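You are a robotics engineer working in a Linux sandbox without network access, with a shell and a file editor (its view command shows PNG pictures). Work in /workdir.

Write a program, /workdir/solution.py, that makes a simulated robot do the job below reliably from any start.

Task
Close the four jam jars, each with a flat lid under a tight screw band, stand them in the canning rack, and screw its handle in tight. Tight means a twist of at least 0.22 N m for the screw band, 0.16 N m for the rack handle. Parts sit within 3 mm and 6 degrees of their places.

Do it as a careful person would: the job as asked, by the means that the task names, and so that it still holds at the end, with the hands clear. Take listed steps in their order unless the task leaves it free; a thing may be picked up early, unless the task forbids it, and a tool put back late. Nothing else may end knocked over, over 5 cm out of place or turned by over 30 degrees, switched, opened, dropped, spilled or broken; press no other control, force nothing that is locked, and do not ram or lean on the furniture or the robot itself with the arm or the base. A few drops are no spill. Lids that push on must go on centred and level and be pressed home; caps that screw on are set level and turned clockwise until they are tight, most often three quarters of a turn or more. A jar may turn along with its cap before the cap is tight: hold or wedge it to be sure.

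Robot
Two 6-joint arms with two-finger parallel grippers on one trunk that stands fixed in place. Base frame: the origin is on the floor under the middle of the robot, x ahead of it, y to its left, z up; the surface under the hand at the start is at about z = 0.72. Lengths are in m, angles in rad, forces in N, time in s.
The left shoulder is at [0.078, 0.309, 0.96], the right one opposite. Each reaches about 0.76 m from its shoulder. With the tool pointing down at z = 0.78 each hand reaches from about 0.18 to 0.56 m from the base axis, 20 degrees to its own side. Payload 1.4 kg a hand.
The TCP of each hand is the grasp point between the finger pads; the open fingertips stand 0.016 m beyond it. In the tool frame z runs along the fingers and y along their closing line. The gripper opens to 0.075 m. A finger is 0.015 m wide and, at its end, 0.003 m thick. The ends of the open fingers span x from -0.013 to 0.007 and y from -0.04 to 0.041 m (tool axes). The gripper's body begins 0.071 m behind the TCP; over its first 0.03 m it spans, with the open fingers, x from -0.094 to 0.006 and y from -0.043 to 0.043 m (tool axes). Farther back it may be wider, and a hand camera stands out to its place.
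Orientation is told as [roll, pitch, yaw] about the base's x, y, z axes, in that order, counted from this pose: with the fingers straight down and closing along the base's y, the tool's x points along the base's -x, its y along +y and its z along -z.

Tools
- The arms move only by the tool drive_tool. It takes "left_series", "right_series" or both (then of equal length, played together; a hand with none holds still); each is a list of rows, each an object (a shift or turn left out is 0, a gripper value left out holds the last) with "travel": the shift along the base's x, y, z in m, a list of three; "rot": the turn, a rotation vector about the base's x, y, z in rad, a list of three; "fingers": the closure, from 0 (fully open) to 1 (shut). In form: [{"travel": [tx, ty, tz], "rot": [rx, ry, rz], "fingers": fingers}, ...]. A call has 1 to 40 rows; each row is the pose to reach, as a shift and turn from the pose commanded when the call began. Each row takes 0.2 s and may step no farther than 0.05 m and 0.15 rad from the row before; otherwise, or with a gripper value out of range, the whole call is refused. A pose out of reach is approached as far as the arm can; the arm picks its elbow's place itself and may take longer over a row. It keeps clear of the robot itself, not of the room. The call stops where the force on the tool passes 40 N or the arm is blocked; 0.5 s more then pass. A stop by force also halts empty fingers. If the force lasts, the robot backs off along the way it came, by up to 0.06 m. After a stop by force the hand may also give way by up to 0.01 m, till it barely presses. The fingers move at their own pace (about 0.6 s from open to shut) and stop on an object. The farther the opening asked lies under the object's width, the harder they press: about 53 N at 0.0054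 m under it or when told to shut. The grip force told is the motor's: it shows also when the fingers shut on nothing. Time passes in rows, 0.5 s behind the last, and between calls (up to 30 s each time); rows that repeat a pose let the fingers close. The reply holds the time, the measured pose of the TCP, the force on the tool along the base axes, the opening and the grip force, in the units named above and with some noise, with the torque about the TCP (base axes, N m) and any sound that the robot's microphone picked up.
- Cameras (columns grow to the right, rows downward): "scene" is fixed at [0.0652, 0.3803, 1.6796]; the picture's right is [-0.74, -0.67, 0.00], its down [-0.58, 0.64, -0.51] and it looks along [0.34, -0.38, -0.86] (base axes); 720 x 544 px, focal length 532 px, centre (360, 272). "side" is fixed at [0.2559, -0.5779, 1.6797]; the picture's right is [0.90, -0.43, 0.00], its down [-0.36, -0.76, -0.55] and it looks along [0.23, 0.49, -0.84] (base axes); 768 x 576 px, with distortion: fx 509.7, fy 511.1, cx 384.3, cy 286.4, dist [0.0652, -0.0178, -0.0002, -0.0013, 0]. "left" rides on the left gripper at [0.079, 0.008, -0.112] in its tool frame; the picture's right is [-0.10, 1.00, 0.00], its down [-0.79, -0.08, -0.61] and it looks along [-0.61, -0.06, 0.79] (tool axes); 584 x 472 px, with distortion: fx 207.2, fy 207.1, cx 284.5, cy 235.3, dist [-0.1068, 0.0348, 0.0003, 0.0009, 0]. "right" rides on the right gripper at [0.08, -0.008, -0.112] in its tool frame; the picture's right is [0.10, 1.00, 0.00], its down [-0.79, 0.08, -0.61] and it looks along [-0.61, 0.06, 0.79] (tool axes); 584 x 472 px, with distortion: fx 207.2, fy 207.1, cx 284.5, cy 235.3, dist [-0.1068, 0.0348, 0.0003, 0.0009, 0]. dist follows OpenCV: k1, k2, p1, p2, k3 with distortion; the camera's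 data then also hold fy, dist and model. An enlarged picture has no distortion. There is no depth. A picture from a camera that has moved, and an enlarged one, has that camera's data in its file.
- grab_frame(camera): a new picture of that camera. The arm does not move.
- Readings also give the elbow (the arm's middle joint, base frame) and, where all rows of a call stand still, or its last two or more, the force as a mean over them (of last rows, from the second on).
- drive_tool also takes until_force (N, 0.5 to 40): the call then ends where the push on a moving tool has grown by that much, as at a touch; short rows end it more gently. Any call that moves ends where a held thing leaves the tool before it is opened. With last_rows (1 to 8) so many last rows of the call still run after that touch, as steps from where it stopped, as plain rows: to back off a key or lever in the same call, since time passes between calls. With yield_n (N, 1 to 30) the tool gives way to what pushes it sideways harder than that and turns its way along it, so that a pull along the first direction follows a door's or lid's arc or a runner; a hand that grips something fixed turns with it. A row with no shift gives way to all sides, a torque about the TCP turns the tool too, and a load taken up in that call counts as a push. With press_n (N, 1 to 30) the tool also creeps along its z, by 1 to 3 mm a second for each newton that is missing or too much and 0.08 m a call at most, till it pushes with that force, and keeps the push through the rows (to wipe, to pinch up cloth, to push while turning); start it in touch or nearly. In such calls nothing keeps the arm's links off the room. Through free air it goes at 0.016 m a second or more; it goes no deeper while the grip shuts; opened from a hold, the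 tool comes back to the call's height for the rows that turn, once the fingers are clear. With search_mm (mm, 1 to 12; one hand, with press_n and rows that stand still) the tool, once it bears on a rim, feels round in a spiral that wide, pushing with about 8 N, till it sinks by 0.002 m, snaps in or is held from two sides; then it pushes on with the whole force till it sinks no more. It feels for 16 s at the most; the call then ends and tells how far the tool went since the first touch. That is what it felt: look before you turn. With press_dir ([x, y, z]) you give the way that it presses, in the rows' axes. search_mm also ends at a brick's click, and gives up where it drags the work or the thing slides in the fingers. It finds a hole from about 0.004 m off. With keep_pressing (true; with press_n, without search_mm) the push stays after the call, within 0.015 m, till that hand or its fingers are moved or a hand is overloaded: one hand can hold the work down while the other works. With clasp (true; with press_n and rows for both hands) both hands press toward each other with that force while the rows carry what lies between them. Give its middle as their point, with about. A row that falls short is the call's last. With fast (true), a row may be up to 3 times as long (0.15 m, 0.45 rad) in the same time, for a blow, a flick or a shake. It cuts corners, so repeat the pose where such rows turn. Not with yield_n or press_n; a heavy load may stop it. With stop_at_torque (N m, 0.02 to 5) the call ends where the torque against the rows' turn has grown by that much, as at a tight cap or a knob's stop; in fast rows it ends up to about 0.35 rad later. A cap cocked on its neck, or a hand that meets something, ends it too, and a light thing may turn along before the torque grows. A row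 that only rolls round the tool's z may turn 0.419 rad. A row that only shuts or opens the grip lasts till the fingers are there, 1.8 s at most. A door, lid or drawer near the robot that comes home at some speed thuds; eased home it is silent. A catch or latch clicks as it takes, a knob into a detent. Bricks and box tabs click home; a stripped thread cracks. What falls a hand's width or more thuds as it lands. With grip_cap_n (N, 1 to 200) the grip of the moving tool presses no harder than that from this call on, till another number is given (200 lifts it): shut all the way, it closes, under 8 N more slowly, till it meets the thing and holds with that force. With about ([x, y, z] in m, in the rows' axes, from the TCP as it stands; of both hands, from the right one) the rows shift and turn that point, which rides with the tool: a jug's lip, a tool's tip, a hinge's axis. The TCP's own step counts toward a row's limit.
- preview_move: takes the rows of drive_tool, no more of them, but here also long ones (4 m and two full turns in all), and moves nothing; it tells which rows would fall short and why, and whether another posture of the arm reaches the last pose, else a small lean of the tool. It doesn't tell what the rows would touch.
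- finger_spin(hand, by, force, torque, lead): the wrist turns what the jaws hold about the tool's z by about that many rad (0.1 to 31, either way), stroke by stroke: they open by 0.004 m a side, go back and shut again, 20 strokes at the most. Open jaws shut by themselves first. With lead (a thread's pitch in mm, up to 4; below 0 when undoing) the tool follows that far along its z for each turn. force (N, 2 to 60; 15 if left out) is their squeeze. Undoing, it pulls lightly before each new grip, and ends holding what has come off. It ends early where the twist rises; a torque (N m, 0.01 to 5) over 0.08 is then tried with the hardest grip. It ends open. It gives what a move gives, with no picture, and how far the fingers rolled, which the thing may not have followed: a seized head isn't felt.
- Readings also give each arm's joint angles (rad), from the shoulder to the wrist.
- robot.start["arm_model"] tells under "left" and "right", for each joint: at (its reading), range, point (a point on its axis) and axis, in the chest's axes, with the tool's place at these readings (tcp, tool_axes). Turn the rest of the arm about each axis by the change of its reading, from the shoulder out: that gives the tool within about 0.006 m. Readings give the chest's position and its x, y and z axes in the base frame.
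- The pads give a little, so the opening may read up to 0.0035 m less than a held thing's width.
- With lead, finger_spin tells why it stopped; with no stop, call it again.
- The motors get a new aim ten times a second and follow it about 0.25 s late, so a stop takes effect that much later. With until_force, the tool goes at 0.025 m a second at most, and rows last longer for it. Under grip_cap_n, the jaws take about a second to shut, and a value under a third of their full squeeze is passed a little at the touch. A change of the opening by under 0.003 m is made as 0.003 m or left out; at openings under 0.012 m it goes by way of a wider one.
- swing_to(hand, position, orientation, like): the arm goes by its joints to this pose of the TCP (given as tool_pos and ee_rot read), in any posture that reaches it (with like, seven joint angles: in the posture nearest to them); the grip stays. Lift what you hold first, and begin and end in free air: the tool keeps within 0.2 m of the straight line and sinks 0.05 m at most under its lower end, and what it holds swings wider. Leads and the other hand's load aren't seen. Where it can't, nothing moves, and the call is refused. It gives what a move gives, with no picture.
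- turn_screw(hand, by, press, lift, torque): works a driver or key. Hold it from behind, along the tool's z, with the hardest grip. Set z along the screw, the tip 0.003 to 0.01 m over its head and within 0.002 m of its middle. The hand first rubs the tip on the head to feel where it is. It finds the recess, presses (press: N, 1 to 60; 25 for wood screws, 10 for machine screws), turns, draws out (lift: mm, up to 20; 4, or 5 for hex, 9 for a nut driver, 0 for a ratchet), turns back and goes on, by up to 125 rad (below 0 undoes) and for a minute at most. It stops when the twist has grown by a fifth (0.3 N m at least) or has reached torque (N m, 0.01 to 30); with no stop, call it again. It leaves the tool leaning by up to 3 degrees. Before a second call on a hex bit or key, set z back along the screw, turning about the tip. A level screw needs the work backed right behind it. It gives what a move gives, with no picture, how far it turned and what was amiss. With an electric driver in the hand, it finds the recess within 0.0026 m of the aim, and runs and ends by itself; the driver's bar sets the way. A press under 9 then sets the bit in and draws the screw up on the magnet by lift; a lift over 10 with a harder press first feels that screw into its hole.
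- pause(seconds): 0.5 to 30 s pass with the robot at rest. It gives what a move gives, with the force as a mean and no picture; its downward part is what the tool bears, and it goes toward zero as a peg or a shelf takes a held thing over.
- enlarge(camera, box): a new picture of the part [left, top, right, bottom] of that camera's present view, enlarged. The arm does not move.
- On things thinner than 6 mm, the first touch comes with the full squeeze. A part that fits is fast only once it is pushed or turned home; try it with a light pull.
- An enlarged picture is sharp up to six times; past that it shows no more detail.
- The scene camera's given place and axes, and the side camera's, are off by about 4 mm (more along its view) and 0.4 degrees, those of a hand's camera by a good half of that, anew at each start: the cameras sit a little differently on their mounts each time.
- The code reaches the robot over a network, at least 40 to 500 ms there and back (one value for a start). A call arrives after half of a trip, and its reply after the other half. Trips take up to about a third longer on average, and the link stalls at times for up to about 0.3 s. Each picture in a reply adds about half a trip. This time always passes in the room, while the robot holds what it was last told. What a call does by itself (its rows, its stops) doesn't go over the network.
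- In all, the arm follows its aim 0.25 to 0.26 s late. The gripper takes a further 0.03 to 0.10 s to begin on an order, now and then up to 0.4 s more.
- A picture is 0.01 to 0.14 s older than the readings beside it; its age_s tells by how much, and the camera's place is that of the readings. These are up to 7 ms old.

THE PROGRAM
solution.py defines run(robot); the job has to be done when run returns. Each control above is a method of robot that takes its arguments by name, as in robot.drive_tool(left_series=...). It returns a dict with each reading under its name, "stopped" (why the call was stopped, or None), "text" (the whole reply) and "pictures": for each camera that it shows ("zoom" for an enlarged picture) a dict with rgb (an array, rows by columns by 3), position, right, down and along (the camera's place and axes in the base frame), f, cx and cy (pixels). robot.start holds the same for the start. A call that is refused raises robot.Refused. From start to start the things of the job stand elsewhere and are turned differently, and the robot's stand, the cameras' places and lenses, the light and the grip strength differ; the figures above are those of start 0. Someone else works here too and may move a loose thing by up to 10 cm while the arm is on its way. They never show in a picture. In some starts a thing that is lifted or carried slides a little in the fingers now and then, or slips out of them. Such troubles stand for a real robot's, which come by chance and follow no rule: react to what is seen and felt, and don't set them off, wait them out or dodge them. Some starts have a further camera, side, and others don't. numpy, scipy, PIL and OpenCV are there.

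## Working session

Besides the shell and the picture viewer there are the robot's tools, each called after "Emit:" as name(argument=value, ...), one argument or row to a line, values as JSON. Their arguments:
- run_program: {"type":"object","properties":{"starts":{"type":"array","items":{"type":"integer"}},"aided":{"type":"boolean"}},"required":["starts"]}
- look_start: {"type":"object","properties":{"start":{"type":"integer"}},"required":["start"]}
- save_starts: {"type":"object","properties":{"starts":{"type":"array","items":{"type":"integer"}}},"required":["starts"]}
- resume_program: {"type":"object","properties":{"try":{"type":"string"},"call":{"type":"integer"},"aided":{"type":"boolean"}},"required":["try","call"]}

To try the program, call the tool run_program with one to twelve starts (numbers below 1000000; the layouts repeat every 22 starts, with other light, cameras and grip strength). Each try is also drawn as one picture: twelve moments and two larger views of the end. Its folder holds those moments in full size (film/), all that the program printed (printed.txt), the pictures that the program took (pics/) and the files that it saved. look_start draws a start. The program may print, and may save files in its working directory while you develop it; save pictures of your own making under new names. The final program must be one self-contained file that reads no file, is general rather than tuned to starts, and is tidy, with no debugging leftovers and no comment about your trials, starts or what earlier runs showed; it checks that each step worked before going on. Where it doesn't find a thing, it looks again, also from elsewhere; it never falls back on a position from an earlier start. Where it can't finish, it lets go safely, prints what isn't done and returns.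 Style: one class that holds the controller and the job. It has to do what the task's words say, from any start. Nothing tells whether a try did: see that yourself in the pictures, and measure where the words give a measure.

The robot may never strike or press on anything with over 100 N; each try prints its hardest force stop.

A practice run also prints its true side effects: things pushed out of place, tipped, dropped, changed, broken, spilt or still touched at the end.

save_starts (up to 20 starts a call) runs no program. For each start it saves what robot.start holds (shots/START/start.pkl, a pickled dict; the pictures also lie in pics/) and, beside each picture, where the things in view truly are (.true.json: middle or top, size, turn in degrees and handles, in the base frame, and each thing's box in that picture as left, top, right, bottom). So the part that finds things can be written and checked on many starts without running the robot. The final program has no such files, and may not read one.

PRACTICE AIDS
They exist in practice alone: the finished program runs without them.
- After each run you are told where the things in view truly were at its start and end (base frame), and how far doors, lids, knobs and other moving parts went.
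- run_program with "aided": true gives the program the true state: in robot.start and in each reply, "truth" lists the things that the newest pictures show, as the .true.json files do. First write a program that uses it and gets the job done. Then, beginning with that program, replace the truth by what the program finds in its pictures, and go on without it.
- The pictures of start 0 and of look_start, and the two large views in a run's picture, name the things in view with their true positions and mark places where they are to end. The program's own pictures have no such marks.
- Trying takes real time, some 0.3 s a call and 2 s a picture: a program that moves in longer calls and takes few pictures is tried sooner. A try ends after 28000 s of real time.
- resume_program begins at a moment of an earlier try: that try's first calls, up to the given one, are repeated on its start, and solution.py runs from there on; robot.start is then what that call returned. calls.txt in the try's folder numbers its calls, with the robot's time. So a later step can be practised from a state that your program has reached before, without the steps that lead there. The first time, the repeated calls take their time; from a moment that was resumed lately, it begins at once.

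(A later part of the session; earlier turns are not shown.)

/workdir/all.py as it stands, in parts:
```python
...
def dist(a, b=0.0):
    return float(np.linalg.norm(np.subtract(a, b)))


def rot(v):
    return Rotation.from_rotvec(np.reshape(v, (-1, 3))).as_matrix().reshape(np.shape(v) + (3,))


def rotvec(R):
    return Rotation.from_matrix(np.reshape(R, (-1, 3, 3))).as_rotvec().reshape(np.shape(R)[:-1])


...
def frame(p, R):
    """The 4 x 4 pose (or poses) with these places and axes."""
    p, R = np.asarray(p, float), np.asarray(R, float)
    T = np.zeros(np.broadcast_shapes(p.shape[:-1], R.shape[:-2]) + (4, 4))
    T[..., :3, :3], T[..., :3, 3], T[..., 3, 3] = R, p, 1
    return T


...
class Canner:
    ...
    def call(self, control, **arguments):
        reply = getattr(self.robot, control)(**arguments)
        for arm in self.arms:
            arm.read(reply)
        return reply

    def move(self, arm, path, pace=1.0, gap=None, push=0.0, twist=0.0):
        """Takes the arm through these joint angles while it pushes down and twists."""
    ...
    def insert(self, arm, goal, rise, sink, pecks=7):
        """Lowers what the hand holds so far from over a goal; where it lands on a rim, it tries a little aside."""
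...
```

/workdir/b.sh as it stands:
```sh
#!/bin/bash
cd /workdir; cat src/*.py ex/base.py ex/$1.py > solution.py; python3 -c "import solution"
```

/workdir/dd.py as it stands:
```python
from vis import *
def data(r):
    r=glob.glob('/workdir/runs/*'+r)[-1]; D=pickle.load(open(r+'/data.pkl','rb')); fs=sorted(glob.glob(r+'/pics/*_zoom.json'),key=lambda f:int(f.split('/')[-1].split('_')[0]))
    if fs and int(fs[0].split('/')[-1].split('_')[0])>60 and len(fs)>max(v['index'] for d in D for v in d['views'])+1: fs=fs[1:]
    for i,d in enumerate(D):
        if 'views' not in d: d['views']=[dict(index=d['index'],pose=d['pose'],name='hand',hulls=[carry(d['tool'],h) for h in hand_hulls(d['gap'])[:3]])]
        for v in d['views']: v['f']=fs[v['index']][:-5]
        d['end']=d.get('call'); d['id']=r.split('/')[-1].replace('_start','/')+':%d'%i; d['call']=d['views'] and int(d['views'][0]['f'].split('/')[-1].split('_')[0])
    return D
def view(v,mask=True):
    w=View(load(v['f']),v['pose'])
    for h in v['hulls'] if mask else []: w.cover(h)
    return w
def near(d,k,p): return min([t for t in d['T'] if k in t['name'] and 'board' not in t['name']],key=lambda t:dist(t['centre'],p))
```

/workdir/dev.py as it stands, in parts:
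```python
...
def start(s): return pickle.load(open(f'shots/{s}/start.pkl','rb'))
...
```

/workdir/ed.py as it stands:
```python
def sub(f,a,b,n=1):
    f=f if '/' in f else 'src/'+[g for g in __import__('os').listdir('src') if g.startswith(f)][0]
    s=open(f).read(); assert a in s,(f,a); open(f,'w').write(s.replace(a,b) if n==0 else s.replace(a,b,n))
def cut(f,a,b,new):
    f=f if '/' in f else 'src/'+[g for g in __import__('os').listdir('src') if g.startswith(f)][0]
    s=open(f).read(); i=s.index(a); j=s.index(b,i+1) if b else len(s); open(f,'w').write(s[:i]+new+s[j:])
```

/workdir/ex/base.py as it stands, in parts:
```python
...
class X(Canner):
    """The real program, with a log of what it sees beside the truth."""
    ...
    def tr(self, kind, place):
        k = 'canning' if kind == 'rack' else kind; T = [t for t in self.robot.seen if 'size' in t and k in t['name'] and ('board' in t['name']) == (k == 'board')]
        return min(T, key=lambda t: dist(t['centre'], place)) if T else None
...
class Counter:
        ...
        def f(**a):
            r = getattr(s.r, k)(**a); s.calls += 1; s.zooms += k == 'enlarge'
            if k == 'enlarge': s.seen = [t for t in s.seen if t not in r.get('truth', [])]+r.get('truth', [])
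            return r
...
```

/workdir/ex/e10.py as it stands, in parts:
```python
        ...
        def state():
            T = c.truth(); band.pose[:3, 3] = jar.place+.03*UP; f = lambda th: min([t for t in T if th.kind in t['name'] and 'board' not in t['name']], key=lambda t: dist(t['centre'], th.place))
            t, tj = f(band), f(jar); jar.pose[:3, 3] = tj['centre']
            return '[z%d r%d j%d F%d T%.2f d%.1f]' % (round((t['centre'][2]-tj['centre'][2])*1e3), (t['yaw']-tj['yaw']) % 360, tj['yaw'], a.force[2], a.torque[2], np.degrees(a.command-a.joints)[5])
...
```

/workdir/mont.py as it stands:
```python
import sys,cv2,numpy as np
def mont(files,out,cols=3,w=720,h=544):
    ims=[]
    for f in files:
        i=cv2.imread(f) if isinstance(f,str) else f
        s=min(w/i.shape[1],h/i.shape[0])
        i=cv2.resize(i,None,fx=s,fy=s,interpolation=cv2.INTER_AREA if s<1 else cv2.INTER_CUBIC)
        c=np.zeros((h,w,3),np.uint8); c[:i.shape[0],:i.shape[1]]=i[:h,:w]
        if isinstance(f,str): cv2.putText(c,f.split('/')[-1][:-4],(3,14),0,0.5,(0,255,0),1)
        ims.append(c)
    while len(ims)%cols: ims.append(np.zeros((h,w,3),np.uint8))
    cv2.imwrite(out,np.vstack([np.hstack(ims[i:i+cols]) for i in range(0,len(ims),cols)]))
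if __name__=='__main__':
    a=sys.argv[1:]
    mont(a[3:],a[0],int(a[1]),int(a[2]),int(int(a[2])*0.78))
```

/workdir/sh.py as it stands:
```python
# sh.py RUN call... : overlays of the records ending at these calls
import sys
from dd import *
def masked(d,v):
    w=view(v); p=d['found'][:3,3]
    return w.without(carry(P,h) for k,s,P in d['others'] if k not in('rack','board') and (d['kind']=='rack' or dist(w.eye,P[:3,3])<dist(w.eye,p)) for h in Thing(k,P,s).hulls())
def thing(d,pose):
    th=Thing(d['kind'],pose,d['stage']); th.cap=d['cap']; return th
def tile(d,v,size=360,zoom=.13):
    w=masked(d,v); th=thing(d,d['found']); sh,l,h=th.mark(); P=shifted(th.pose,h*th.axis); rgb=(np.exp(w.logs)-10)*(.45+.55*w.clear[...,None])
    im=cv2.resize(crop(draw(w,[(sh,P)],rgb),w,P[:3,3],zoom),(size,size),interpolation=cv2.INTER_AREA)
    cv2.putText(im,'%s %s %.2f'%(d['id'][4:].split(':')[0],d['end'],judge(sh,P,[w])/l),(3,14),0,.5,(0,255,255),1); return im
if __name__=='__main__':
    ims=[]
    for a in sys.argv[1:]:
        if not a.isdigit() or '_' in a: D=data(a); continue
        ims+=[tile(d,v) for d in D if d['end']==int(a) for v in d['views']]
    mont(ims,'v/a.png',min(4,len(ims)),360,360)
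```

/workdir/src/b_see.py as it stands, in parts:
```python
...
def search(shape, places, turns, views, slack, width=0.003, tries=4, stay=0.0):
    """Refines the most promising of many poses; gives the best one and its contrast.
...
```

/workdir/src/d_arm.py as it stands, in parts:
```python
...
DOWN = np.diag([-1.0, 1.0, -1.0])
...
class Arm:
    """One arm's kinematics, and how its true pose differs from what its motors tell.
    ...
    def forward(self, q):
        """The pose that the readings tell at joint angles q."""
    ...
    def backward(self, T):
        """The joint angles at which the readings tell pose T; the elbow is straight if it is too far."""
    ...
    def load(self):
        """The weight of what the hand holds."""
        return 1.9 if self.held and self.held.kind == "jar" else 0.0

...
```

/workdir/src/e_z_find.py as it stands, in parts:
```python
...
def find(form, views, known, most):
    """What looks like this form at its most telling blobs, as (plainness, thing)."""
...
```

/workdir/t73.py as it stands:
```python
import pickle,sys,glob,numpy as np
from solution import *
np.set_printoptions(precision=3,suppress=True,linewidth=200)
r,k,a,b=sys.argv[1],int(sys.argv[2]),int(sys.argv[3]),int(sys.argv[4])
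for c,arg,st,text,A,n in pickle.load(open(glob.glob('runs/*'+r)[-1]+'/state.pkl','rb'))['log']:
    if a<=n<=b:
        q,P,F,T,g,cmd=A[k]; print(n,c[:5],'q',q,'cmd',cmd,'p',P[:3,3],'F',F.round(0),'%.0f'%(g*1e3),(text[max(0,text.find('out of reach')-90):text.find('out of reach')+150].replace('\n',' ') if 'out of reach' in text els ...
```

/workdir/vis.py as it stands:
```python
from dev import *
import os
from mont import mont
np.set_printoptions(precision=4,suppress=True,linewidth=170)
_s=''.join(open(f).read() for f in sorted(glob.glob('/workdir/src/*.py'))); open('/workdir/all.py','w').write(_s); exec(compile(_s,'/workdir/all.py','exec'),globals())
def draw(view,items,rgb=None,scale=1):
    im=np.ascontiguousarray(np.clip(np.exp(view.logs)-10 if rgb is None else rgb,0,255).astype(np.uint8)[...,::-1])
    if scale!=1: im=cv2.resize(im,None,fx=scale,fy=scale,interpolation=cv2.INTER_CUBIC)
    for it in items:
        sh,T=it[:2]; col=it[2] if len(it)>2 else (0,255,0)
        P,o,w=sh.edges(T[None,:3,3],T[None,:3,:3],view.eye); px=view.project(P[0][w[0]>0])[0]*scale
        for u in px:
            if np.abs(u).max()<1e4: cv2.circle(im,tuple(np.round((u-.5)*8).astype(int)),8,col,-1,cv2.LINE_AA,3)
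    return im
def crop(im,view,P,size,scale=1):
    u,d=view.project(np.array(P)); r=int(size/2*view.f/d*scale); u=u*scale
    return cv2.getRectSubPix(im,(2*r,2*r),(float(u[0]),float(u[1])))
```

```bash
cd /workdir && export OMP_NUM_THREADS=1 && sed -n 196,216p runs/033_start163/log.txt | cut -c1-150; python3 t73.py 033_start163 1 794 816 | cut -c1-170
```

```text
751    turn 180 False tilt 8 0.9 0.6 0.4 0.9 0.6 0.8 0.7 0.7 0.7 0.8 0.6 0.9 0.7 T 0.03
757    sight handle  2.1 v1 moved -0.2 -0.3 0.7  err 0.4 -0.7 0.2 | rack 0.0 0.0 -49.0
759    grasp right handle [ 0.457 -0.056  0.786] gap 30.6 lean 8 to axis 8
773    turn 180 False tilt 8 0.5 0.4 0.7 0.7 0.7 0.7 0.7 0.6 0.4 0.7 0.5 0.5 0.7 T 0.03
779    sight handle  2.3 v1 moved -0.2 -0.6 0.7  err 0.3 -1.3 0.7 | rack 0.0 0.0 -48.0
781    grasp right handle [ 0.457 -0.057  0.786] gap 30.6 lean 8 to axis 7
795    turn 180 False tilt 8 0.8 0.4 0.6 0.5 0.4 0.7 0.6 0.8 0.3 0.5 0.2 0.7 0.4 T 0.02
801    sight handle  2.3 v1 moved 0.6 -0.2 1.1  err 0.8 -1.4 0.6 | rack 0.0 0.0 -48.0
814    settle 12 7.2 [ 0.46 -0.06  0.83]
814    grasp right handle [ 0.457 -0.057  0.786] gap 55.6 lean 8 to axis 7
814 !! the hand doesn't get to the handle @screw_in/regrip/take/grasp/grasp
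829 survey 5 views 4s missing [0, 0, 0, 0]
829     new handle  [ 0.456 -0.057  0.784] err -0.3 -0.7 -1.1 | rack 0.0 0.0 -48.0
829 step 2081.7 [3, 3, 3, 3]
832    sight handle  2.2 v1 moved 0.5 0.1 0.7  err 0.2 -0.6 -0.4 | rack 0.0 0.0 -48.0
839    settle 6 2.1 [ 0.46 -0.06  0.83]
840    grasp right handle [ 0.457 -0.056  0.785] gap 30.6 lean 8 to axis 7
854    turn 180 False tilt 7 0.3 0.3 0.5 0.2 0.3 0.5 0.1 0.3 0.5 0.3 0.1 0.4 0.3 T 0.00
860    sight handle  2.4 v1 moved -0.1 -0.5 1.0  err 0.1 -1.1 1.0 | rack 0.0 0.0 -47.0
873    settle 12 6.2 [ 0.45 -0.06  0.83]
873    grasp right handle [ 0.457 -0.057  0.785] gap 55.6 lean 8 to axis 7
794 drive q [0.479 0.837 1.236 1.038 1.656 1.616] cmd [0.475 0.87  1.293 0.989 1.677 1.429] p [ 0.455 -0.055  0.824] F [0. 1. 6.] 31  
795 drive q [0.484 0.83  1.248 1.059 1.653 1.82 ] cmd [0.475 0.861 1.308 1.011 1.679 1.626] p [ 0.456 -0.055  0.824] F [2. 1. 8.] 31  
796 drive q [0.485 0.834 1.229 1.079 1.651 1.82 ] cmd [0.483 0.853 1.323 1.033 1.675 1.825] p [ 0.456 -0.054  0.828] F [-3. -1. -5.] 31  
797 drive q [0.484 0.834 1.228 1.078 1.651 1.82 ] cmd [0.483 0.802 1.257 1.059 1.653 1.82 ] p [ 0.456 -0.054  0.828] F [ 0. -0. -0.] 56  
798 drive q [0.481 0.811 1.11  1.23  1.651 1.819] cmd [0.483 0.806 1.239 1.063 1.653 1.82 ] p [ 0.456 -0.054  0.867] F [ 1.  0. -0.] 56  
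799 drive q [ 0.556  0.761  1.202  1.071  1.438 -0.826] cmd [0.479 0.779 1.127 1.201 1.652 1.819] p [ 0.442 -0.073  0.867] F [ 3.  3. -1.] 56  
800 drive q [ 0.565  0.756  1.209  1.054  1.393 -1.229] cmd [0.479 0.779 1.127 1.201 1.652 1.819] p [ 0.456 -0.06   0.866] F [ 1.  0. -1.] 56  
802 drive q [ 0.562  0.8    1.259  0.977  1.393 -1.23 ] cmd [ 0.567  0.779  1.199  1.069  1.394 -1.23 ] p [ 0.456 -0.06   0.835] F [0. 1. 1.] 56  
803 drive q [ 0.567  0.8    1.259  0.977  1.393 -1.23 ] cmd [ 0.56   0.855  1.233  0.989  1.393 -1.232] p [ 0.455 -0.06   0.835] F [-1. -1.  1.] 56  
804 drive q [ 0.562  0.801  1.259  0.977  1.393 -1.232] cmd [ 0.568  0.855  1.231  0.989  1.393 -1.232] p [ 0.455 -0.06   0.835] F [-2. -0.  0.] 56  
805 drive q [ 0.561  0.802  1.258  0.979  1.393 -1.232] cmd [ 0.558  0.855  1.231  0.989  1.393 -1.232] p [ 0.455 -0.06   0.835] F [-3. -1. -0.] 56  
806 drive q [ 0.56   0.803  1.255  0.981  1.393 -1.232] cmd [ 0.557  0.855  1.231  0.989  1.393 -1.232] p [ 0.455 -0.06   0.835] F [-2. -1. -2.] 56  
807 drive q [ 0.566  0.804  1.253  0.981  1.393 -1.23 ] cmd [ 0.556  0.856  1.229  0.989  1.393 -1.232] p [ 0.456 -0.06   0.835] F [-2. -2.  1.] 56  
808 drive q [ 0.561  0.807  1.25   0.983  1.393 -1.232] cmd [ 0.568  0.857  1.227  0.989  1.393 -1.232] p [ 0.456 -0.06   0.835] F [-3. -2. -0.] 56  
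809 drive q [ 0.561  0.807  1.25   0.982  1.393 -1.232] cmd [ 0.558  0.857  1.227  0.989  1.393 -1.232] p [ 0.456 -0.06   0.835] F [-1. -0.  0.] 56  
810 drive q [ 0.56   0.807  1.25   0.982  1.393 -1.232] cmd [ 0.557  0.858  1.225  0.989  1.393 -1.232] p [ 0.456 -0.06   0.835] F [ 0. -0.  1.] 56  
811 drive q [ 0.56   0.807  1.25   0.982  1.393 -1.234] cmd [ 0.557  0.858  1.225  0.989  1.393 -1.232] p [ 0.456 -0.06   0.835] F [ 0.  0. -0.] 56  
812 drive q [ 0.566  0.807  1.25   0.981  1.393 -1.232] cmd [ 0.557  0.858  1.225  0.989  1.393 -1.232] p [ 0.456 -0.06   0.834] F [-0. -0.  1.] 56  
813 drive q [ 0.56   0.807  1.25   0.982  1.393 -1.232] cmd [ 0.568  0.858  1.226  0.989  1.393 -1.232] p [ 0.456 -0.06   0.835] F [ 0.  0. -1.] 56  
814 drive q [ 0.565  0.807  1.25   0.981  1.393 -1.232] cmd [ 0.558  0.857  1.227  0.989  1.393 -1.232] p [ 0.456 -0.06   0.834] F [-1. -0. -0.] 56  
815 pause q [ 0.565  0.807  1.249  0.981  1.393 -1.232] cmd [ 0.568  0.858  1.226  0.989  1.393 -1.232] p [ 0.456 -0.06   0.834] F [-1. -1.  1.] 56  
816 pause q [ 0.565  0.807  1.249  0.981  1.393 -1.232] cmd [ 0.568  0.858  1.226  0.989  1.393 -1.232] p [ 0.456 -0.06   0.834] F [-0. -1.  0.] 56  
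```

```bash
cd /workdir && grep -l swing_to ex/*.py; cat > ex/e40.py <<'E'

def run(robot):
    s = X(robot); arm = s.arms[1]; np.set_printoptions(precision=3, suppress=True, linewidth=200)
    Arm.trim = lambda *a: None; Arm.rebase = lambda *a: None
    def show(tag): print(tag, s.clock, 'cmd-q', arm.command-arm.joints, 'q', arm.joints)
    def swing(q, text=False):
        P = arm.forward(q); t0 = s.clock
        try:
            r = s.call('swing_to', hand=arm.name, position=P[:3, 3].tolist(), orientation=Rotation.from_matrix(P[:3, :3] @ DOWN).as_euler('xyz').tolist(), like=np.insert(q, 2, 0).tolist())
            arm.command = q
            if text: print(r['text'][:900])
        except s.robot.Refused as e: print('refused', e)
        show('swing')
    q0 = np.array([0.56, 0.6, 1.3, 1.1, 1.4, -1.3]); s.move(arm, [q0]); show('start'); swing(arm.command, True); swing(arm.command)
    for cycle in range(2):
        for k in range(3):
            for j in range(1, 14): s.move(arm, [q0+[0, 0, 0, 0, 0.02*j, 0.235*j]], 0.8)
            show('fwd'); s.move(arm, [q0]); show('back')
        swing(arm.command)
    for k in range(3):
        s.move(arm, [q0+[0, 0, 0, 0, 0.26, 3.05]], 0.8); show('fwd1'); s.move(arm, [q0]); show('back')
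    swing(arm.command)
    for d in (0.1, -0.1, 0.03, -0.03, 0.01, -0.01): swing(q0+d); swing(q0)
    swing(np.array([0.4, 1.1, 0.7, 1.2, 1.7, 1.5])); swing(np.array([0.4, 1.1, 0.7, 0.5, 1.7, 1.9]), True)
E
./b.sh e40
```

```text
ex/e5.py
```

Emit:
run_program(
  starts=[163],
  aided=true,
)

```text
start 163: the program ran to its end; ended at 308 s after 122 calls; force stops 0; side effects: none; picture: runs/034_start163/film.png
truly, at the start (base frame, m): canning rack middle [0.466, -0.063, 0.737], turned 78.0 degrees; strawberry jam jar middle [0.704, 0.152, 0.769], turned -103.0 degrees; flat lid middle [0.561, 0.149, 0.747], turned -91.0 degrees; strawberry jam jar middle [0.66, 0.282, 0.769], turned -124.0 degrees; flat lid middle [0.563, 0.229, 0.747], turned -91.0 degrees; strawberry jam jar middle [0.648, -0.275, 0.769], turned -75.0 degrees; flat lid middle [0.558, -0.275, 0.747], turned -90.0 degrees; strawberry jam jar middle [0.63, -0.427, 0.769], turned -101.0 degrees; flat lid middle [0.558, -0.355, 0.747], turned -90.0 degrees; screw band middle [0.393, 0.118, 0.727], turned 164.0 degrees; screw band middle [0.537, 0.305, 0.743], turned 25.0 degrees; screw band middle [0.379, -0.331, 0.727], turned -45.0 degrees; screw band middle [0.471, -0.325, 0.743], turned 56.0 degrees; rack handle middle [0.537, -0.498, 0.743], turned -175.0 degrees; jam jar board middle [0.568, 0.224, 0.732], turned -91.0 degrees; jam jar board middle [0.563, -0.35, 0.733], turned -90.0 degrees
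truly, at the end (base frame, m): canning rack middle [0.466, -0.063, 0.737], turned 78.0 degrees; strawberry jam jar middle [0.704, 0.152, 0.769], turned -103.0 degrees; flat lid middle [0.561, 0.149, 0.747], turned -91.0 degrees; strawberry jam jar middle [0.66, 0.282, 0.769], turned -124.0 degrees; flat lid middle [0.563, 0.229, 0.747], turned -91.0 degrees; strawberry jam jar middle [0.648, -0.275, 0.769], turned -75.0 degrees; flat lid middle [0.558, -0.275, 0.747], turned -90.0 degrees; strawberry jam jar middle [0.63, -0.427, 0.769], turned -101.0 degrees; flat lid middle [0.558, -0.355, 0.747], turned -90.0 degrees; screw band middle [0.393, 0.118, 0.727], turned 164.0 degrees; screw band middle [0.537, 0.305, 0.743], turned 25.0 degrees; screw band middle [0.379, -0.331, 0.727], turned -45.0 degrees; screw band middle [0.471, -0.325, 0.743], turned 56.0 degrees; rack handle middle [0.537, -0.498, 0.743], turned -175.0 degrees; leaflet middle [0.853, -0.06, 0.853], turned -90.0 degrees; jam jar board middle [0.568, 0.224, 0.732], turned -91.0 degrees
295]
fwd1 283.9 cmd-q [ 0.     0.003  0.001 -0.008 -0.002  0.003] q [0.562 0.599 1.304 1.108 1.662 1.747]
back 291.9 cmd-q [-0.001  0.008 -0.003  0.008 -0.     0.   ] q [ 0.559  0.6    1.298  1.092  1.4   -1.3  ]
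swing 292.9 cmd-q [-0.001  0.008 -0.003  0.008 -0.     0.   ] q [ 0.559  0.6    1.298  1.092  1.4   -1.3  ]
swing 294.0 cmd-q [0.002 0.007 0.009 0.01  0.011 0.008] q [ 0.658  0.693  1.391  1.19   1.489 -1.208]
swing 295.1 cmd-q [-0.002 -0.014 -0.012 -0.006 -0.007 -0.007] q [ 0.562  0.614  1.312  1.106  1.407 -1.293]
swing 296.1 cmd-q [-0.002 -0.01  -0.01  -0.007 -0.007 -0.005] q [ 0.462  0.51   1.21   1.007  1.307 -1.395]
swing 297.1 cmd-q [0.003 0.008 0.009 0.01  0.012 0.006] q [ 0.557  0.592  1.291  1.09   1.388 -1.306]
swing 298.0 cmd-q [0.005 0.01  0.005 0.007 0.011 0.006] q [ 0.585  0.62   1.325  1.123  1.419 -1.276]
swing 299.0 cmd-q [-0.004 -0.018 -0.014 -0.008 -0.003 -0.008] q [ 0.564  0.618  1.314  1.108  1.403 -1.292]
swing 300.0 cmd-q [-0.002 -0.018 -0.009 -0.012 -0.004 -0.007] q [ 0.532  0.588  1.279  1.082  1.374 -1.323]
swing 300.9 cmd-q [0.004 0.01  0.002 0.008 0.009 0.007] q [ 0.556  0.59   1.298  1.092  1.391 -1.307]
swing 301.9 cmd-q [0.003 0.01  0.004 0.009 0.007 0.003] q [ 0.567  0.6    1.306  1.101  1.403 -1.293]
swing 302.9 cmd-q [-0.002  0.001 -0.004 -0.001 -0.001 -0.005] q [ 0.562  0.599  1.304  1.101  1.401 -1.295]
swing 303.9 cmd-q [-0.006 -0.008 -0.01  -0.007 -0.01  -0.003] q [ 0.556  0.598  1.3    1.097  1.4   -1.307]
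swing 304.9 cmd-q [0.003 0.001 0.    0.002 0.004 0.006] q [ 0.557  0.599  1.3    1.098  1.396 -1.306]
swing 306.9 cmd-q [-0.003  0.01  -0.016  0.008  0.005  0.006] q [0.403 1.09  0.716 1.192 1.695 1.494]
clock: 308.2
left_tool_pos: [0.3499, 0.4947, 0.9385]
left_ee_rot: [0.021, -0.002, 0.004]
left_ft_force: [-0.8, 0.4, 0.7]
left_ft_torque: [-0.01, 0.01, 0.02]
left_finger_gap: 0.0751
left_gripper_force: 0.1
left_joint angles: [-0.522, 0.438, 0.0, 1.452, 1.239, 1.588, -0.518]
left_elbow: [0.175, 0.366, 1.199]
right_tool_pos: [0.6938, -0.0082, 0.9331]
right_ee_rot: [0.836, 0.155, -1.476]
right_ft_force: [3.5, 1.6, 0.3]
right_ft_torque: [-0.05, 0.08, 0.02]
right_finger_gap: 0.0751
right_gripper_force: 0.1
right_joint angles: [0.401, 1.093, 0.0, 0.702, 0.508, 1.696, 1.89]
right_elbow: [0.2941, -0.2009, 1.082]
chest position: [-0.0001, -0.0, 0.9601]
chest axes: [[1.0, 0.0, 0.0], [0.0, 1.0, 0.0], [0.0, 0.0, 1.0]]
swing 308.2 cmd-q [-0.002  0.008 -0.002 -0.008  0.004  0.01 ] q [0.402 1.092 0.702 0.508 1.696 1.89 ]
```

```bash
cd /workdir && grep -E '^(start|swing|fwd|back|refused)' runs/034_start163/printed.txt | head -28 | cut -c1-110; grep -n swing_to ex/e5.py | cut -c1-200
```

```text
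start 4.9 cmd-q [ 0.002  0.014 -0.013 -0.001 -0.001 -0.005] q [ 0.56   0.6    1.308  1.101  1.401 -1.295]
swing 5.9 cmd-q [ 0.002  0.013 -0.013 -0.001 -0.001 -0.005] q [ 0.56   0.6    1.307  1.101  1.401 -1.295]
swing 7.0 cmd-q [ 0.002  0.013 -0.013 -0.001 -0.001 -0.005] q [ 0.56   0.601  1.307  1.101  1.401 -1.295]
fwd 38.1 cmd-q [-0.002  0.     0.     0.003 -0.003  0.004] q [0.559 0.599 1.305 1.097 1.663 1.751]
back 45.9 cmd-q [ 0.     0.006 -0.001 -0.008  0.    -0.005] q [ 0.562  0.604  1.296  1.108  1.4   -1.295]
fwd 77.0 cmd-q [ 0.001 -0.004  0.003  0.002 -0.     0.004] q [0.562 0.601 1.3   1.098 1.66  1.751]
back 84.8 cmd-q [-0.003 -0.008  0.    -0.004 -0.003 -0.003] q [ 0.561  0.599  1.3    1.104  1.403 -1.297]
fwd 115.8 cmd-q [-0.002 -0.001  0.006  0.001 -0.002  0.003] q [0.56  0.6   1.3   1.099 1.662 1.752]
back 123.7 cmd-q [-0.001 -0.004  0.002 -0.003 -0.    -0.001] q [ 0.558  0.599  1.304  1.103  1.4   -1.299]
swing 124.7 cmd-q [-0.    -0.004  0.002 -0.003  0.002 -0.001] q [ 0.558  0.599  1.304  1.103  1.398 -1.299]
fwd 155.6 cmd-q [-0.002  0.006 -0.002 -0.001 -0.002  0.003] q [0.56  0.6   1.3   1.101 1.662 1.752]
back 163.3 cmd-q [ 0.     0.002 -0.002  0.005  0.    -0.003] q [ 0.56   0.601  1.297  1.095  1.4   -1.297]
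fwd 194.4 cmd-q [-0.001  0.     0.001 -0.001 -0.     0.003] q [0.562 0.599 1.304 1.101 1.66  1.752]
back 202.1 cmd-q [-0.001  0.005 -0.001  0.005 -0.    -0.   ] q [ 0.558  0.602  1.296  1.095  1.4   -1.3  ]
fwd 232.9 cmd-q [-0.003 -0.001  0.001  0.002 -0.002  0.004] q [0.56  0.6   1.304 1.098 1.662 1.751]
back 240.7 cmd-q [-0.    -0.003 -0.004 -0.001 -0.001 -0.003] q [ 0.558  0.598  1.299  1.101  1.401 -1.297]
swing 241.6 cmd-q [-0.    -0.003 -0.004 -0.001  0.    -0.003] q [ 0.557  0.599  1.299  1.101  1.4   -1.297]
fwd1 250.6 cmd-q [-0.001  0.007  0.003 -0.001 -0.     0.001] q [0.564 0.6   1.302 1.101 1.66  1.749]
back 258.4 cmd-q [-0.002  0.005 -0.001  0.004 -0.001 -0.001] q [ 0.56   0.602  1.296  1.096  1.401 -1.299]
fwd1 267.2 cmd-q [ 0.001 -0.014 -0.    -0.003  0.     0.005] q [0.561 0.6   1.306 1.103 1.66  1.745]
back 275.0 cmd-q [-0.001 -0.011 -0.001  0.007 -0.003 -0.005] q [ 0.559  0.598  1.296  1.093  1.403 -1.295]
fwd1 283.9 cmd-q [ 0.     0.003  0.001 -0.008 -0.002  0.003] q [0.562 0.599 1.304 1.108 1.662 1.747]
back 291.9 cmd-q [-0.001  0.008 -0.003  0.008 -0.     0.   ] q [ 0.559  0.6    1.298  1.092  1.4   -1.3  ]
swing 292.9 cmd-q [-0.001  0.008 -0.003  0.008 -0.     0.   ] q [ 0.559  0.6    1.298  1.092  1.4   -1.3  ]
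swing 294.0 cmd-q [0.002 0.007 0.009 0.01  0.011 0.008] q [ 0.658  0.693  1.391  1.19   1.489 -1.208]
swing 295.1 cmd-q [-0.002 -0.014 -0.012 -0.006 -0.007 -0.007] q [ 0.562  0.614  1.312  1.106  1.407 -1.293]
swing 296.1 cmd-q [-0.002 -0.01  -0.01  -0.007 -0.007 -0.005] q [ 0.462  0.51   1.21   1.007  1.307 -1.395]
swing 297.1 cmd-q [0.003 0.008 0.009 0.01  0.012 0.006] q [ 0.557  0.592  1.291  1.09   1.388 -1.306]
27:            p=np.array([.3,.42*s,1.0]); q=ik(h,p,orient(azim(h,p))); robot.swing_to(hand=h,position=list(p),orientation=[0,0,float(azim(h,p))]); c.call('pause',seconds=.5)
```

```bash
cd /workdir && export OMP_NUM_THREADS=1 && cat > t78.py <<'E'
# integrate the raw rows: hidden command vs joints, in free air (before pictures = after travel)
import pickle,sys,glob,numpy as np
from vis import *
np.set_printoptions(precision=0,suppress=True,linewidth=200)
for r in sys.argv[1:]:
  L=pickle.load(open(glob.glob('runs/*'+r)[-1]+'/state.pkl','rb'))['log']
  for k,(name,side) in enumerate((('left',1),('right',-1))):
    a=Arm(name,side); C=None; out=[]; n0=0
    for i,(c,arg,st,text,A,n) in enumerate(L):
        q,P,F,T,g,cmd=A[k]
        if C is None: C=a.forward(cmd)
        row=arg.get(name+'_series')
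        if not row: continue
        if st or 'out of reach' in text: C=a.forward(q); out.append('[%d stop]'%n); continue
        C=frame(C[:3,3]+row.get('travel',0),rot(np.array(row.get('rot',[0.,0,0])))@C[:3,:3])
        if dist(row.get('travel',0))>.1 and n>n0+70 and i+1<len(L):
            n0=n; M=a.forward(q); tr=a.forward(L[i+1][4][k][5]) 
            out.append('%d p%s r%s | trk p%s r%s'%(n,1e3*(C-M)[:3,3],1e3*rotvec(C[:3,:3]@M[:3,:3].T),1e3*(tr-C)[:3,3],1e3*rotvec(tr[:3,:3]@C[:3,:3].T)))
    print(r,name); print('\n'.join(out))
E
python3 t78.py 033_start163 033_start174
```

```text
033_start163 left
94 p[ -4.  -1. -12.] r[ 5. 22. -7.] | trk p[-1. -0. -1.] r[1. 5. 7.]
214 p[ 8. -6. 16.] r[-48. -45.   5.] | trk p[-1.  1. -0.] r[-1.  1. -9.]
365 p[ 6. -9.  8.] r[-32. -22.  -5.] | trk p[-3.  3. -4.] r[12. 18. -3.]
462 p[-1. -2. -2.] r[ 0. 11. -6.] | trk p[-1.  1. -3.] r[ 1. 14. -3.]
565 p[-0. -3. -4.] r[ 2. 10. -5.] | trk p[-2.  3. -3.] r[ 6. 10.  0.]
641 p[-1. -3.  1.] r[ 2. -2.  4.] | trk p[1. 1. 5.] r[18. -2. -3.]
033_start163 right
75 p[-0.  3. -0.] r[14.  1.  3.] | trk p[-0.  0. -1.] r[-3. -1. -0.]
216 p[-2.  1. -4.] r[-2. 15.  3.] | trk p[ 0. -1.  0.] r[ 2.  0. -4.]
367 p[-1.  1. -2.] r[-4. 18.  0.] | trk p[-0.  0. -1.] r[ 5. -3. -1.]
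460 p[ 6.  7. 17.] r[ 41. -47.  -2.] | trk p[-1. -0. -1.] r[2. 2. 4.]
563 p[5. 7. 8.] r[ 30. -17.  -3.] | trk p[-1. -0. -1.] r[2. 2. 4.]
642 p[ 1.  2. -4.] r[-7. -3. -0.] | trk p[-1. -1. -1.] r[2. 3. 2.]
819 p[-3.  4.  2.] r[ -2.   3. -12.] | trk p[249. 503. -78.] r[ -17. -207. 2732.]
964 p[-3.  3.  1.] r[ -1.   5. -10.] | trk p[248. 505. -80.] r[ -17. -204. 2734.]
033_start174 left
75 p[ 0.  0. -1.] r[-1. -0. -1.] | trk p[-2. -1. -4.] r[-9. 11.  1.]
146 p[ 1. -0.  2.] r[ -3. -17.   3.] | trk p[257. 118. -60.] r[   21.    -9. -2706.]
263 p[ 0.  2. -5.] r[-0.  6.  8.] | trk p[-2. -1. -1.] r[-7. 11. -3.]
377 p[ 7. -8.  9.] r[-36. -28.  -4.] | trk p[-3.  2. -5.] r[11. 23. -3.]
513 p[-3. -2. -5.] r[ 0. 15. -5.] | trk p[ 1.  1. -3.] r[ 5.  9. -2.]
622 p[-1. -2. -3.] r[-2. 11. -6.] | trk p[ 0.  1. -3.] r[ 8. 10.  0.]
698 p[-1. -0.  1.] r[ 1. -2. -3.] | trk p[ 1.  1. -2.] r[-3. -5.  7.]
033_start174 right
83 p[-4. -0. -9.] r[-3. 20.  5.] | trk p[ 0.  0. -2.] r[2. 8. 2.]
246 p[-2.  2. -3.] r[-2. 10.  3.] | trk p[-0. -2. -4.] r[-1. 19. -3.]
379 p[-0.  1. -4.] r[1. 6. 5.] | trk p[ 0. -2. -2.] r[-4. 21. -7.]
453 p[ 4. -2.  4.] r[ -7. -17.   5.] | trk p[-1. -1. -1.] r[-1.  1. -2.]
525 p[-1. -2.  1.] r[-5. 10.  1.] | trk p[-1.  0. -1.] r[ 1.  2. -2.]
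620 p[ 6.  7. 16.] r[ 42. -41.   2.] | trk p[-1. -1. -1.] r[ 3.  1. -1.]
696 p[-5.  3.  5.] r[  2.   8. -16.] | trk p[ 245.  421. -106.] r[ -42.  -24. 2791.]
895 p[-4.  2.  2.] r[ -5.   5. -11.] | trk p[275. 486. -85.] r[  47. -149. 2735.]
979 p[-2. -2.  3.] r[ -8.   4. -11.] | trk p[277. 486. -82.] r[  41. -155. 2729.]
```

```bash
cd /workdir && export OMP_NUM_THREADS=1; cat > t79.py <<'E'
import pickle,sys,glob,numpy as np
from vis import *
np.set_printoptions(precision=0,suppress=True,linewidth=200)
ALL=[]
for r in sorted(glob.glob('runs/033_*')):
  L=pickle.load(open(r+'/state.pkl','rb'))['log']
  for k,(name,side) in enumerate((('left',1),('right',-1))):
    a=Arm(name,side); C=None; R=[]; prev=None
    for i,(c,arg,st,text,A,n) in enumerate(L):
        q,P,F,T,g,cmd=A[k]
        if C is None: C=a.forward(cmd)
        row=arg.get(name+'_series')
        if not row: continue
        if st or 'out of reach' in text: break
        C=frame(C[:3,3]+row.get('travel',0),rot(np.array(row.get('rot',[0.,0,0])))@C[:3,:3])
        free=g>.06 or abs(g-.056)<.0005 and False
        if prev is not None and free and .012<dist(row.get('travel',0))<.06 and dist(row['rot'])<.1: R.append((q-prev,a.backward(C)-q,q))
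        prev=q
    d,l,q=map(np.array,zip(*R)); out=[]
    for j in (1,2,3):
        up,dn=l[d[:,j]>.03,j],l[d[:,j]<-.03,j]
        out.append('j%d +%3.0f(%2.0f) -%3.0f(%2.0f)'%(j+1,*(1e3*np.array([np.median(up),up.std(),np.median(dn),dn.std()]))))
    print(r[-3:],name[0],len(R),' | '.join(out)); ALL+=R
pickle.dump(ALL,open('drag.pkl','wb'))
E
python3 t79.py 2>&1 | grep -v -i warn
```

```text
154 l 52 j2 +  8( 4) --15( 4) | j3 +  3( 4) - -7( 3) | j4 +  8( 3) - -3( 5)
154 r 37 j2 + 12( 4) --12( 4) | j3 +  2( 3) - -7( 4) | j4 +  4( 6) - -2( 4)
Traceback (most recent call last):
  File "/workdir/t79.py", line 19, in <module>
    d,l,q=map(np.array,zip(*R)); out=[]
    ^^^^^
ValueError: not enough values to unpack (expected 3, got 0)
```

```bash
cd /workdir && export OMP_NUM_THREADS=1 && python3 - <<'E'
from ed import *
sub('./t79.py',"    d,l,q=map","    if len(R)<8: print(r[-3:],name[0],'stop at',n,st,text[text.find('out of reach')-20:][:160].replace('\\n',' ')); continue\n    d,l,q=map")
sub('./t79.py',"'j%d +%3.0f(%2.0f) -%3.0f(%2.0f)'","'j%d %3.0f(%2.0f) %3.0f(%2.0f)'")
E
python3 -W ignore t79.py 2>&1
```

```text
154 l 52 j2   8( 4) -15( 4) | j3   3( 4)  -7( 3) | j4   8( 3)  -3( 5)
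154 r 37 j2  12( 4) -12( 4) | j3   2( 3)  -7( 4) | j4   4( 6)  -2( 4)
155 l stop at 20 None 2, 1.081] left hand out of reach, approached as far as the arm can: row 21 (row 21: joint 4 at its end (1 is at the shoulder); short by 0.005 m and 0.122 rad) r
155 r stop at 60 None  1.0629] right hand out of reach, approached as far as the arm can: row 24 (row 24: the arm can't take that pose from this posture; short by 0.004 m and 0.052 r
156 l 45 j2   9( 3) -12( 4) | j3   3( 5)  -7( 3) | j4   2( 3)  -3( 3)
156 r 39 j2  10( 3) -15( 4) | j3   2( 3)  -7( 3) | j4   6( 4)  -1( 3)
159 l 46 j2  11( 4) -13( 4) | j3   5( 5)  -6( 4) | j4   2( 4)  -3( 5)
159 r 40 j2   9( 3) -13( 6) | j3   4( 6)  -5( 2) | j4   3( 5)  -3( 3)
160 l 39 j2   9( 9) -14( 3) | j3   1( 6)  -8( 3) | j4   4( 4)  -1( 6)
160 r 44 j2  11( 4) -14( 3) | j3   6( 3)  -7( 3) | j4   5( 3)  -5( 3)
161 l 42 j2  -1( 8) -26( 7) | j3   3( 5)  -8( 5) | j4  13( 6)  10( 6)
161 r stop at 114 stopped in row 6 (right hand): the held thing left the tool; the commanded pose is now the measured one  now the measured one
163 l 45 j2  14( 4) -11( 2) | j3   1( 3) -10( 2) | j4   1( 3)   0( 4)
163 r 38 j2   9( 3) -15( 2) | j3   4( 3)  -5( 4) | j4   5( 4)  -3( 3)
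164 l 38 j2  11( 3) -13( 2) | j3   3( 4)  -8( 3) | j4   3( 3)  -1( 5)
164 r 41 j2  10( 5) -12( 4) | j3   2( 4)  -9( 3) | j4   7( 4)  -5( 4)
165 l 38 j2   8( 3) -14( 5) | j3   8( 4)  -7( 2) | j4   4( 4)  -7( 5)
165 r 39 j2   9( 4) -13( 4) | j3   6( 3)  -7( 5) | j4   3( 5)  -4( 3)
169 l 46 j2   9( 5) -19( 7) | j3   3( 2) -11( 4) | j4  10( 6)   3( 5)
169 r 37 j2  10( 5) -13( 3) | j3   3( 2)  -7( 3) | j4   5( 3)  -2( 3)
173 l 40 j2  11( 4) -13( 4) | j3   4( 4)  -7( 3) | j4   5( 3)  -4( 4)
173 r 44 j2  10( 4) -12( 7) | j3   3( 4)  -8( 4) | j4   5( 4)  -2( 3)
174 l 43 j2   7( 4) -13( 3) | j3   7( 2)  -6( 3) | j4   4( 3)  -4( 3)
174 r 49 j2   9( 5) -12( 4) | j3   0( 4) -10( 4) | j4   4( 3)   3( 4)
```

```bash
cd /workdir && export OMP_NUM_THREADS=1 && cat > t80.py <<'E'
import pickle,sys,glob,numpy as np,re
from vis import *
np.set_printoptions(precision=3,suppress=True,linewidth=200)
for r in sorted(glob.glob('runs/%s_*'%sys.argv[1])):
  L=pickle.load(open(r+'/state.pkl','rb'))['log']; E=[a['errors'] for a in pickle.load(open(sorted(glob.glob(r+'/ck_*'))[0],'rb'))['arms']]
  for i,(c,arg,st,text,A,n) in enumerate(L):
    if 'out of reach' in text:
        k=int('right_series' in arg); print(r[-3:],n,'lr'[k],'q',A[k][0],'err',E[k][:6],re.search(r'\(row.*rad\)',text).group(0))
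E
python3 t80.py 033; python3 t80.py 032; python3 - <<'E'
import pickle
s=pickle.load(open('/workdir/shots/0/start.pkl','rb'))
m=s['arm_model']['right']; print([ (j['at'],j['range']) for j in (m['joints'] if 'joints' in m else [])] or m)
E
```

```text
155 20 l q [ 0.56   1.095  0.293  1.508  1.194 -0.96 ] err [-0.008 -0.011  0.009 -0.014 -0.019  0.031] (row 21: joint 4 at its end (1 is at the shoulder); short by 0.005 m and 0.122 rad)
155 60 r q [0.361 1.171 0.332 1.404 1.307 1.04 ] err [-0.005 -0.005  0.005 -0.019 -0.033 -0.001] (row 24: the arm can't take that pose from this posture; short by 0.004 m and 0.052 rad)
173 712 l q [ 0.283  0.697  0.958  0.963  1.016 -0.749] err [ 0.021 -0.005 -0.001  0.076  0.044 -0.039] (row 23: the arm would meet the other arm; short by 0.005 m and 0.017 rad)
173 777 r q [ 0.497  1.241  0.307  1.379  1.358 -1.178] err [-0.011 -0.001 -0.002  0.062 -0.03  -0.019] (row 23: joint 4 at its end (1 is at the shoulder); short by 0.004 m and 0.052 rad)
173 861 r q [0.507 1.259 0.342 1.38  1.796 1.127] err [-0.011 -0.001 -0.002  0.062 -0.03  -0.019] (row 2: joint 4 at its end (1 is at the shoulder); short by 0.003 m and 0.0 rad)
134 764 r q [0.428 1.165 0.428 1.461 1.7   1.47 ] err [ 0.003  0.002  0.     0.039 -0.013 -0.005] (row 1: joint 4 at its end (1 is at the shoulder); short by 0.013 m and 0.035 rad)
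134 831 r q [0.424 1.227 0.462 1.46  1.689 1.401] err [ 0.003  0.002  0.     0.039 -0.013 -0.005] (row 4: joint 4 at its end (1 is at the shoulder); short by 0.009 m and 0.0 rad)
134 835 r q [0.418 0.934 0.864 1.464 1.724 1.414] err [ 0.003  0.002  0.     0.039 -0.013 -0.005] (row 4: joint 4 at its end (1 is at the shoulder); short by 0.013 m and 0.0 rad)
134 838 r q [0.415 0.841 0.941 1.464 1.723 1.412] err [ 0.003  0.002  0.     0.039 -0.013 -0.005] (row 4: joint 4 at its end (1 is at the shoulder); short by 0.011 m and 0.017 rad)
134 841 r q [0.414 0.84  0.942 1.464 1.723 1.412] err [ 0.003  0.002  0.     0.039 -0.013 -0.005] (row 1: joint 4 at its end (1 is at the shoulder); short by 0.006 m and 0.017 rad)
134 844 r q [0.413 0.827 0.962 1.463 1.723 1.412] err [ 0.003  0.002  0.     0.039 -0.013 -0.005] (row 1: joint 4 at its end (1 is at the shoulder); short by 0.007 m and 0.017 rad)
134 847 r q [0.411 0.822 0.962 1.463 1.721 1.412] err [ 0.003  0.002  0.     0.039 -0.013 -0.005] (row 1: joint 4 at its end (1 is at the shoulder); short by 0.008 m and 0.017 rad)
134 853 r q [0.393 0.642 0.99  1.524 1.717 1.382] err [ 0.003  0.002  0.     0.039 -0.013 -0.005] (row 1: joint 4 at its end (1 is at the shoulder); short by 0.011 m and 0.0 rad)
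135 671 r q [ 0.204  0.871  2.19  -1.511  0.442  0.059] err [-0.027  0.004 -0.004 -0.002 -0.033 -0.015] (row 26: joint 4 at its end (1 is at the shoulder); short by 0.004 m and 0.035 rad)
136 37 r q [0.61  1.09  0.365 1.46  1.833 1.414] err [ 0.003 -0.003  0.005 -0.033  0.006 -0.031] (row 1: the arm can't take that pose from this posture; short by 0.004 m and 0.035 rad)
140 16 l q [0.44  1.183 0.269 1.376 1.164 0.346] err [ 0.003  0.003 -0.023 -0.069 -0.017  0.012] (row 21: the arm can't take that pose from this posture; short by 0.008 m and 0.122 rad)
145 74 r q [0.449 1.286 0.283 1.45  1.213 1.049] err [ 0.002 -0.007 -0.01  -0.069  0.002  0.048] (row 1: the arm can't take that pose from this posture; short by 0.009 m and 0.0 rad)
148 889 l q [ 0.536  1.255  0.356  1.312  1.068 -1.121] err [ 0.002 -0.002 -0.002  0.056  0.003 -0.004] (row 6: the arm can't take that pose from this posture; short by 0.008 m and 0.0 rad)
{'at': [-0.662, 0.07837, 0.0, 1.58441, 1.46485, 1.57394, -0.66165], 'range': [[-2.58309, 3.01942], [-1.53589, 2.05949], [0.0, 0.0], [0.03491, 3.05433], [-1.53589, 1.53589], [0.03491, 3.10669], [-2.05949, 2.05949]], 'point': [[0.06, -0.3, -0.0409], [0.0758, -0.3123, 0.0], [0.0758, -0.3123, 0.0], [0.0921, -0.325, 0.2632], [0.2889, -0.4783, 0.3004], [0.3208, -0.5033, 0.227], [0.29, -0.4794, 0.1911]], 'axis': [[0.0, 0.0, 1.0], [0.6147, 0.7888, 0.0], [0.0, 0.0, 0.0], [0.6147, 0.7888, 0.0], [0.6147, 0.7888, 0.0], [-0.7887, 0.6147, -0.0139], [0.009, -0.011, -0.9999]], 'slides': [False, False, False, False, False, False, False], 'tcp': [0.2472, -0.4808, 0.0598], 'tool_axes': [[-1.0, 0.0004, -0.009], [0.0005, 0.9999, -0.011], [0.009, -0.011, -0.9999]]}
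```

```bash
cd /workdir && export OMP_NUM_THREADS=1 && python3 - <<'E'
from sh import *
ims=[]
for r,ends in (('033_start156',(716,728)),('033_start161',(692,703))):
    for d in data(r):
        if d['end'] in ends:
            V=d['views'] if d['tag']=='held' else d['views'][1::2]
            ims+=[tile(d,v,300,.17) for v in V]
mont(ims,'v/a.png',5,300,300)
E
```

```text
(no output)
```

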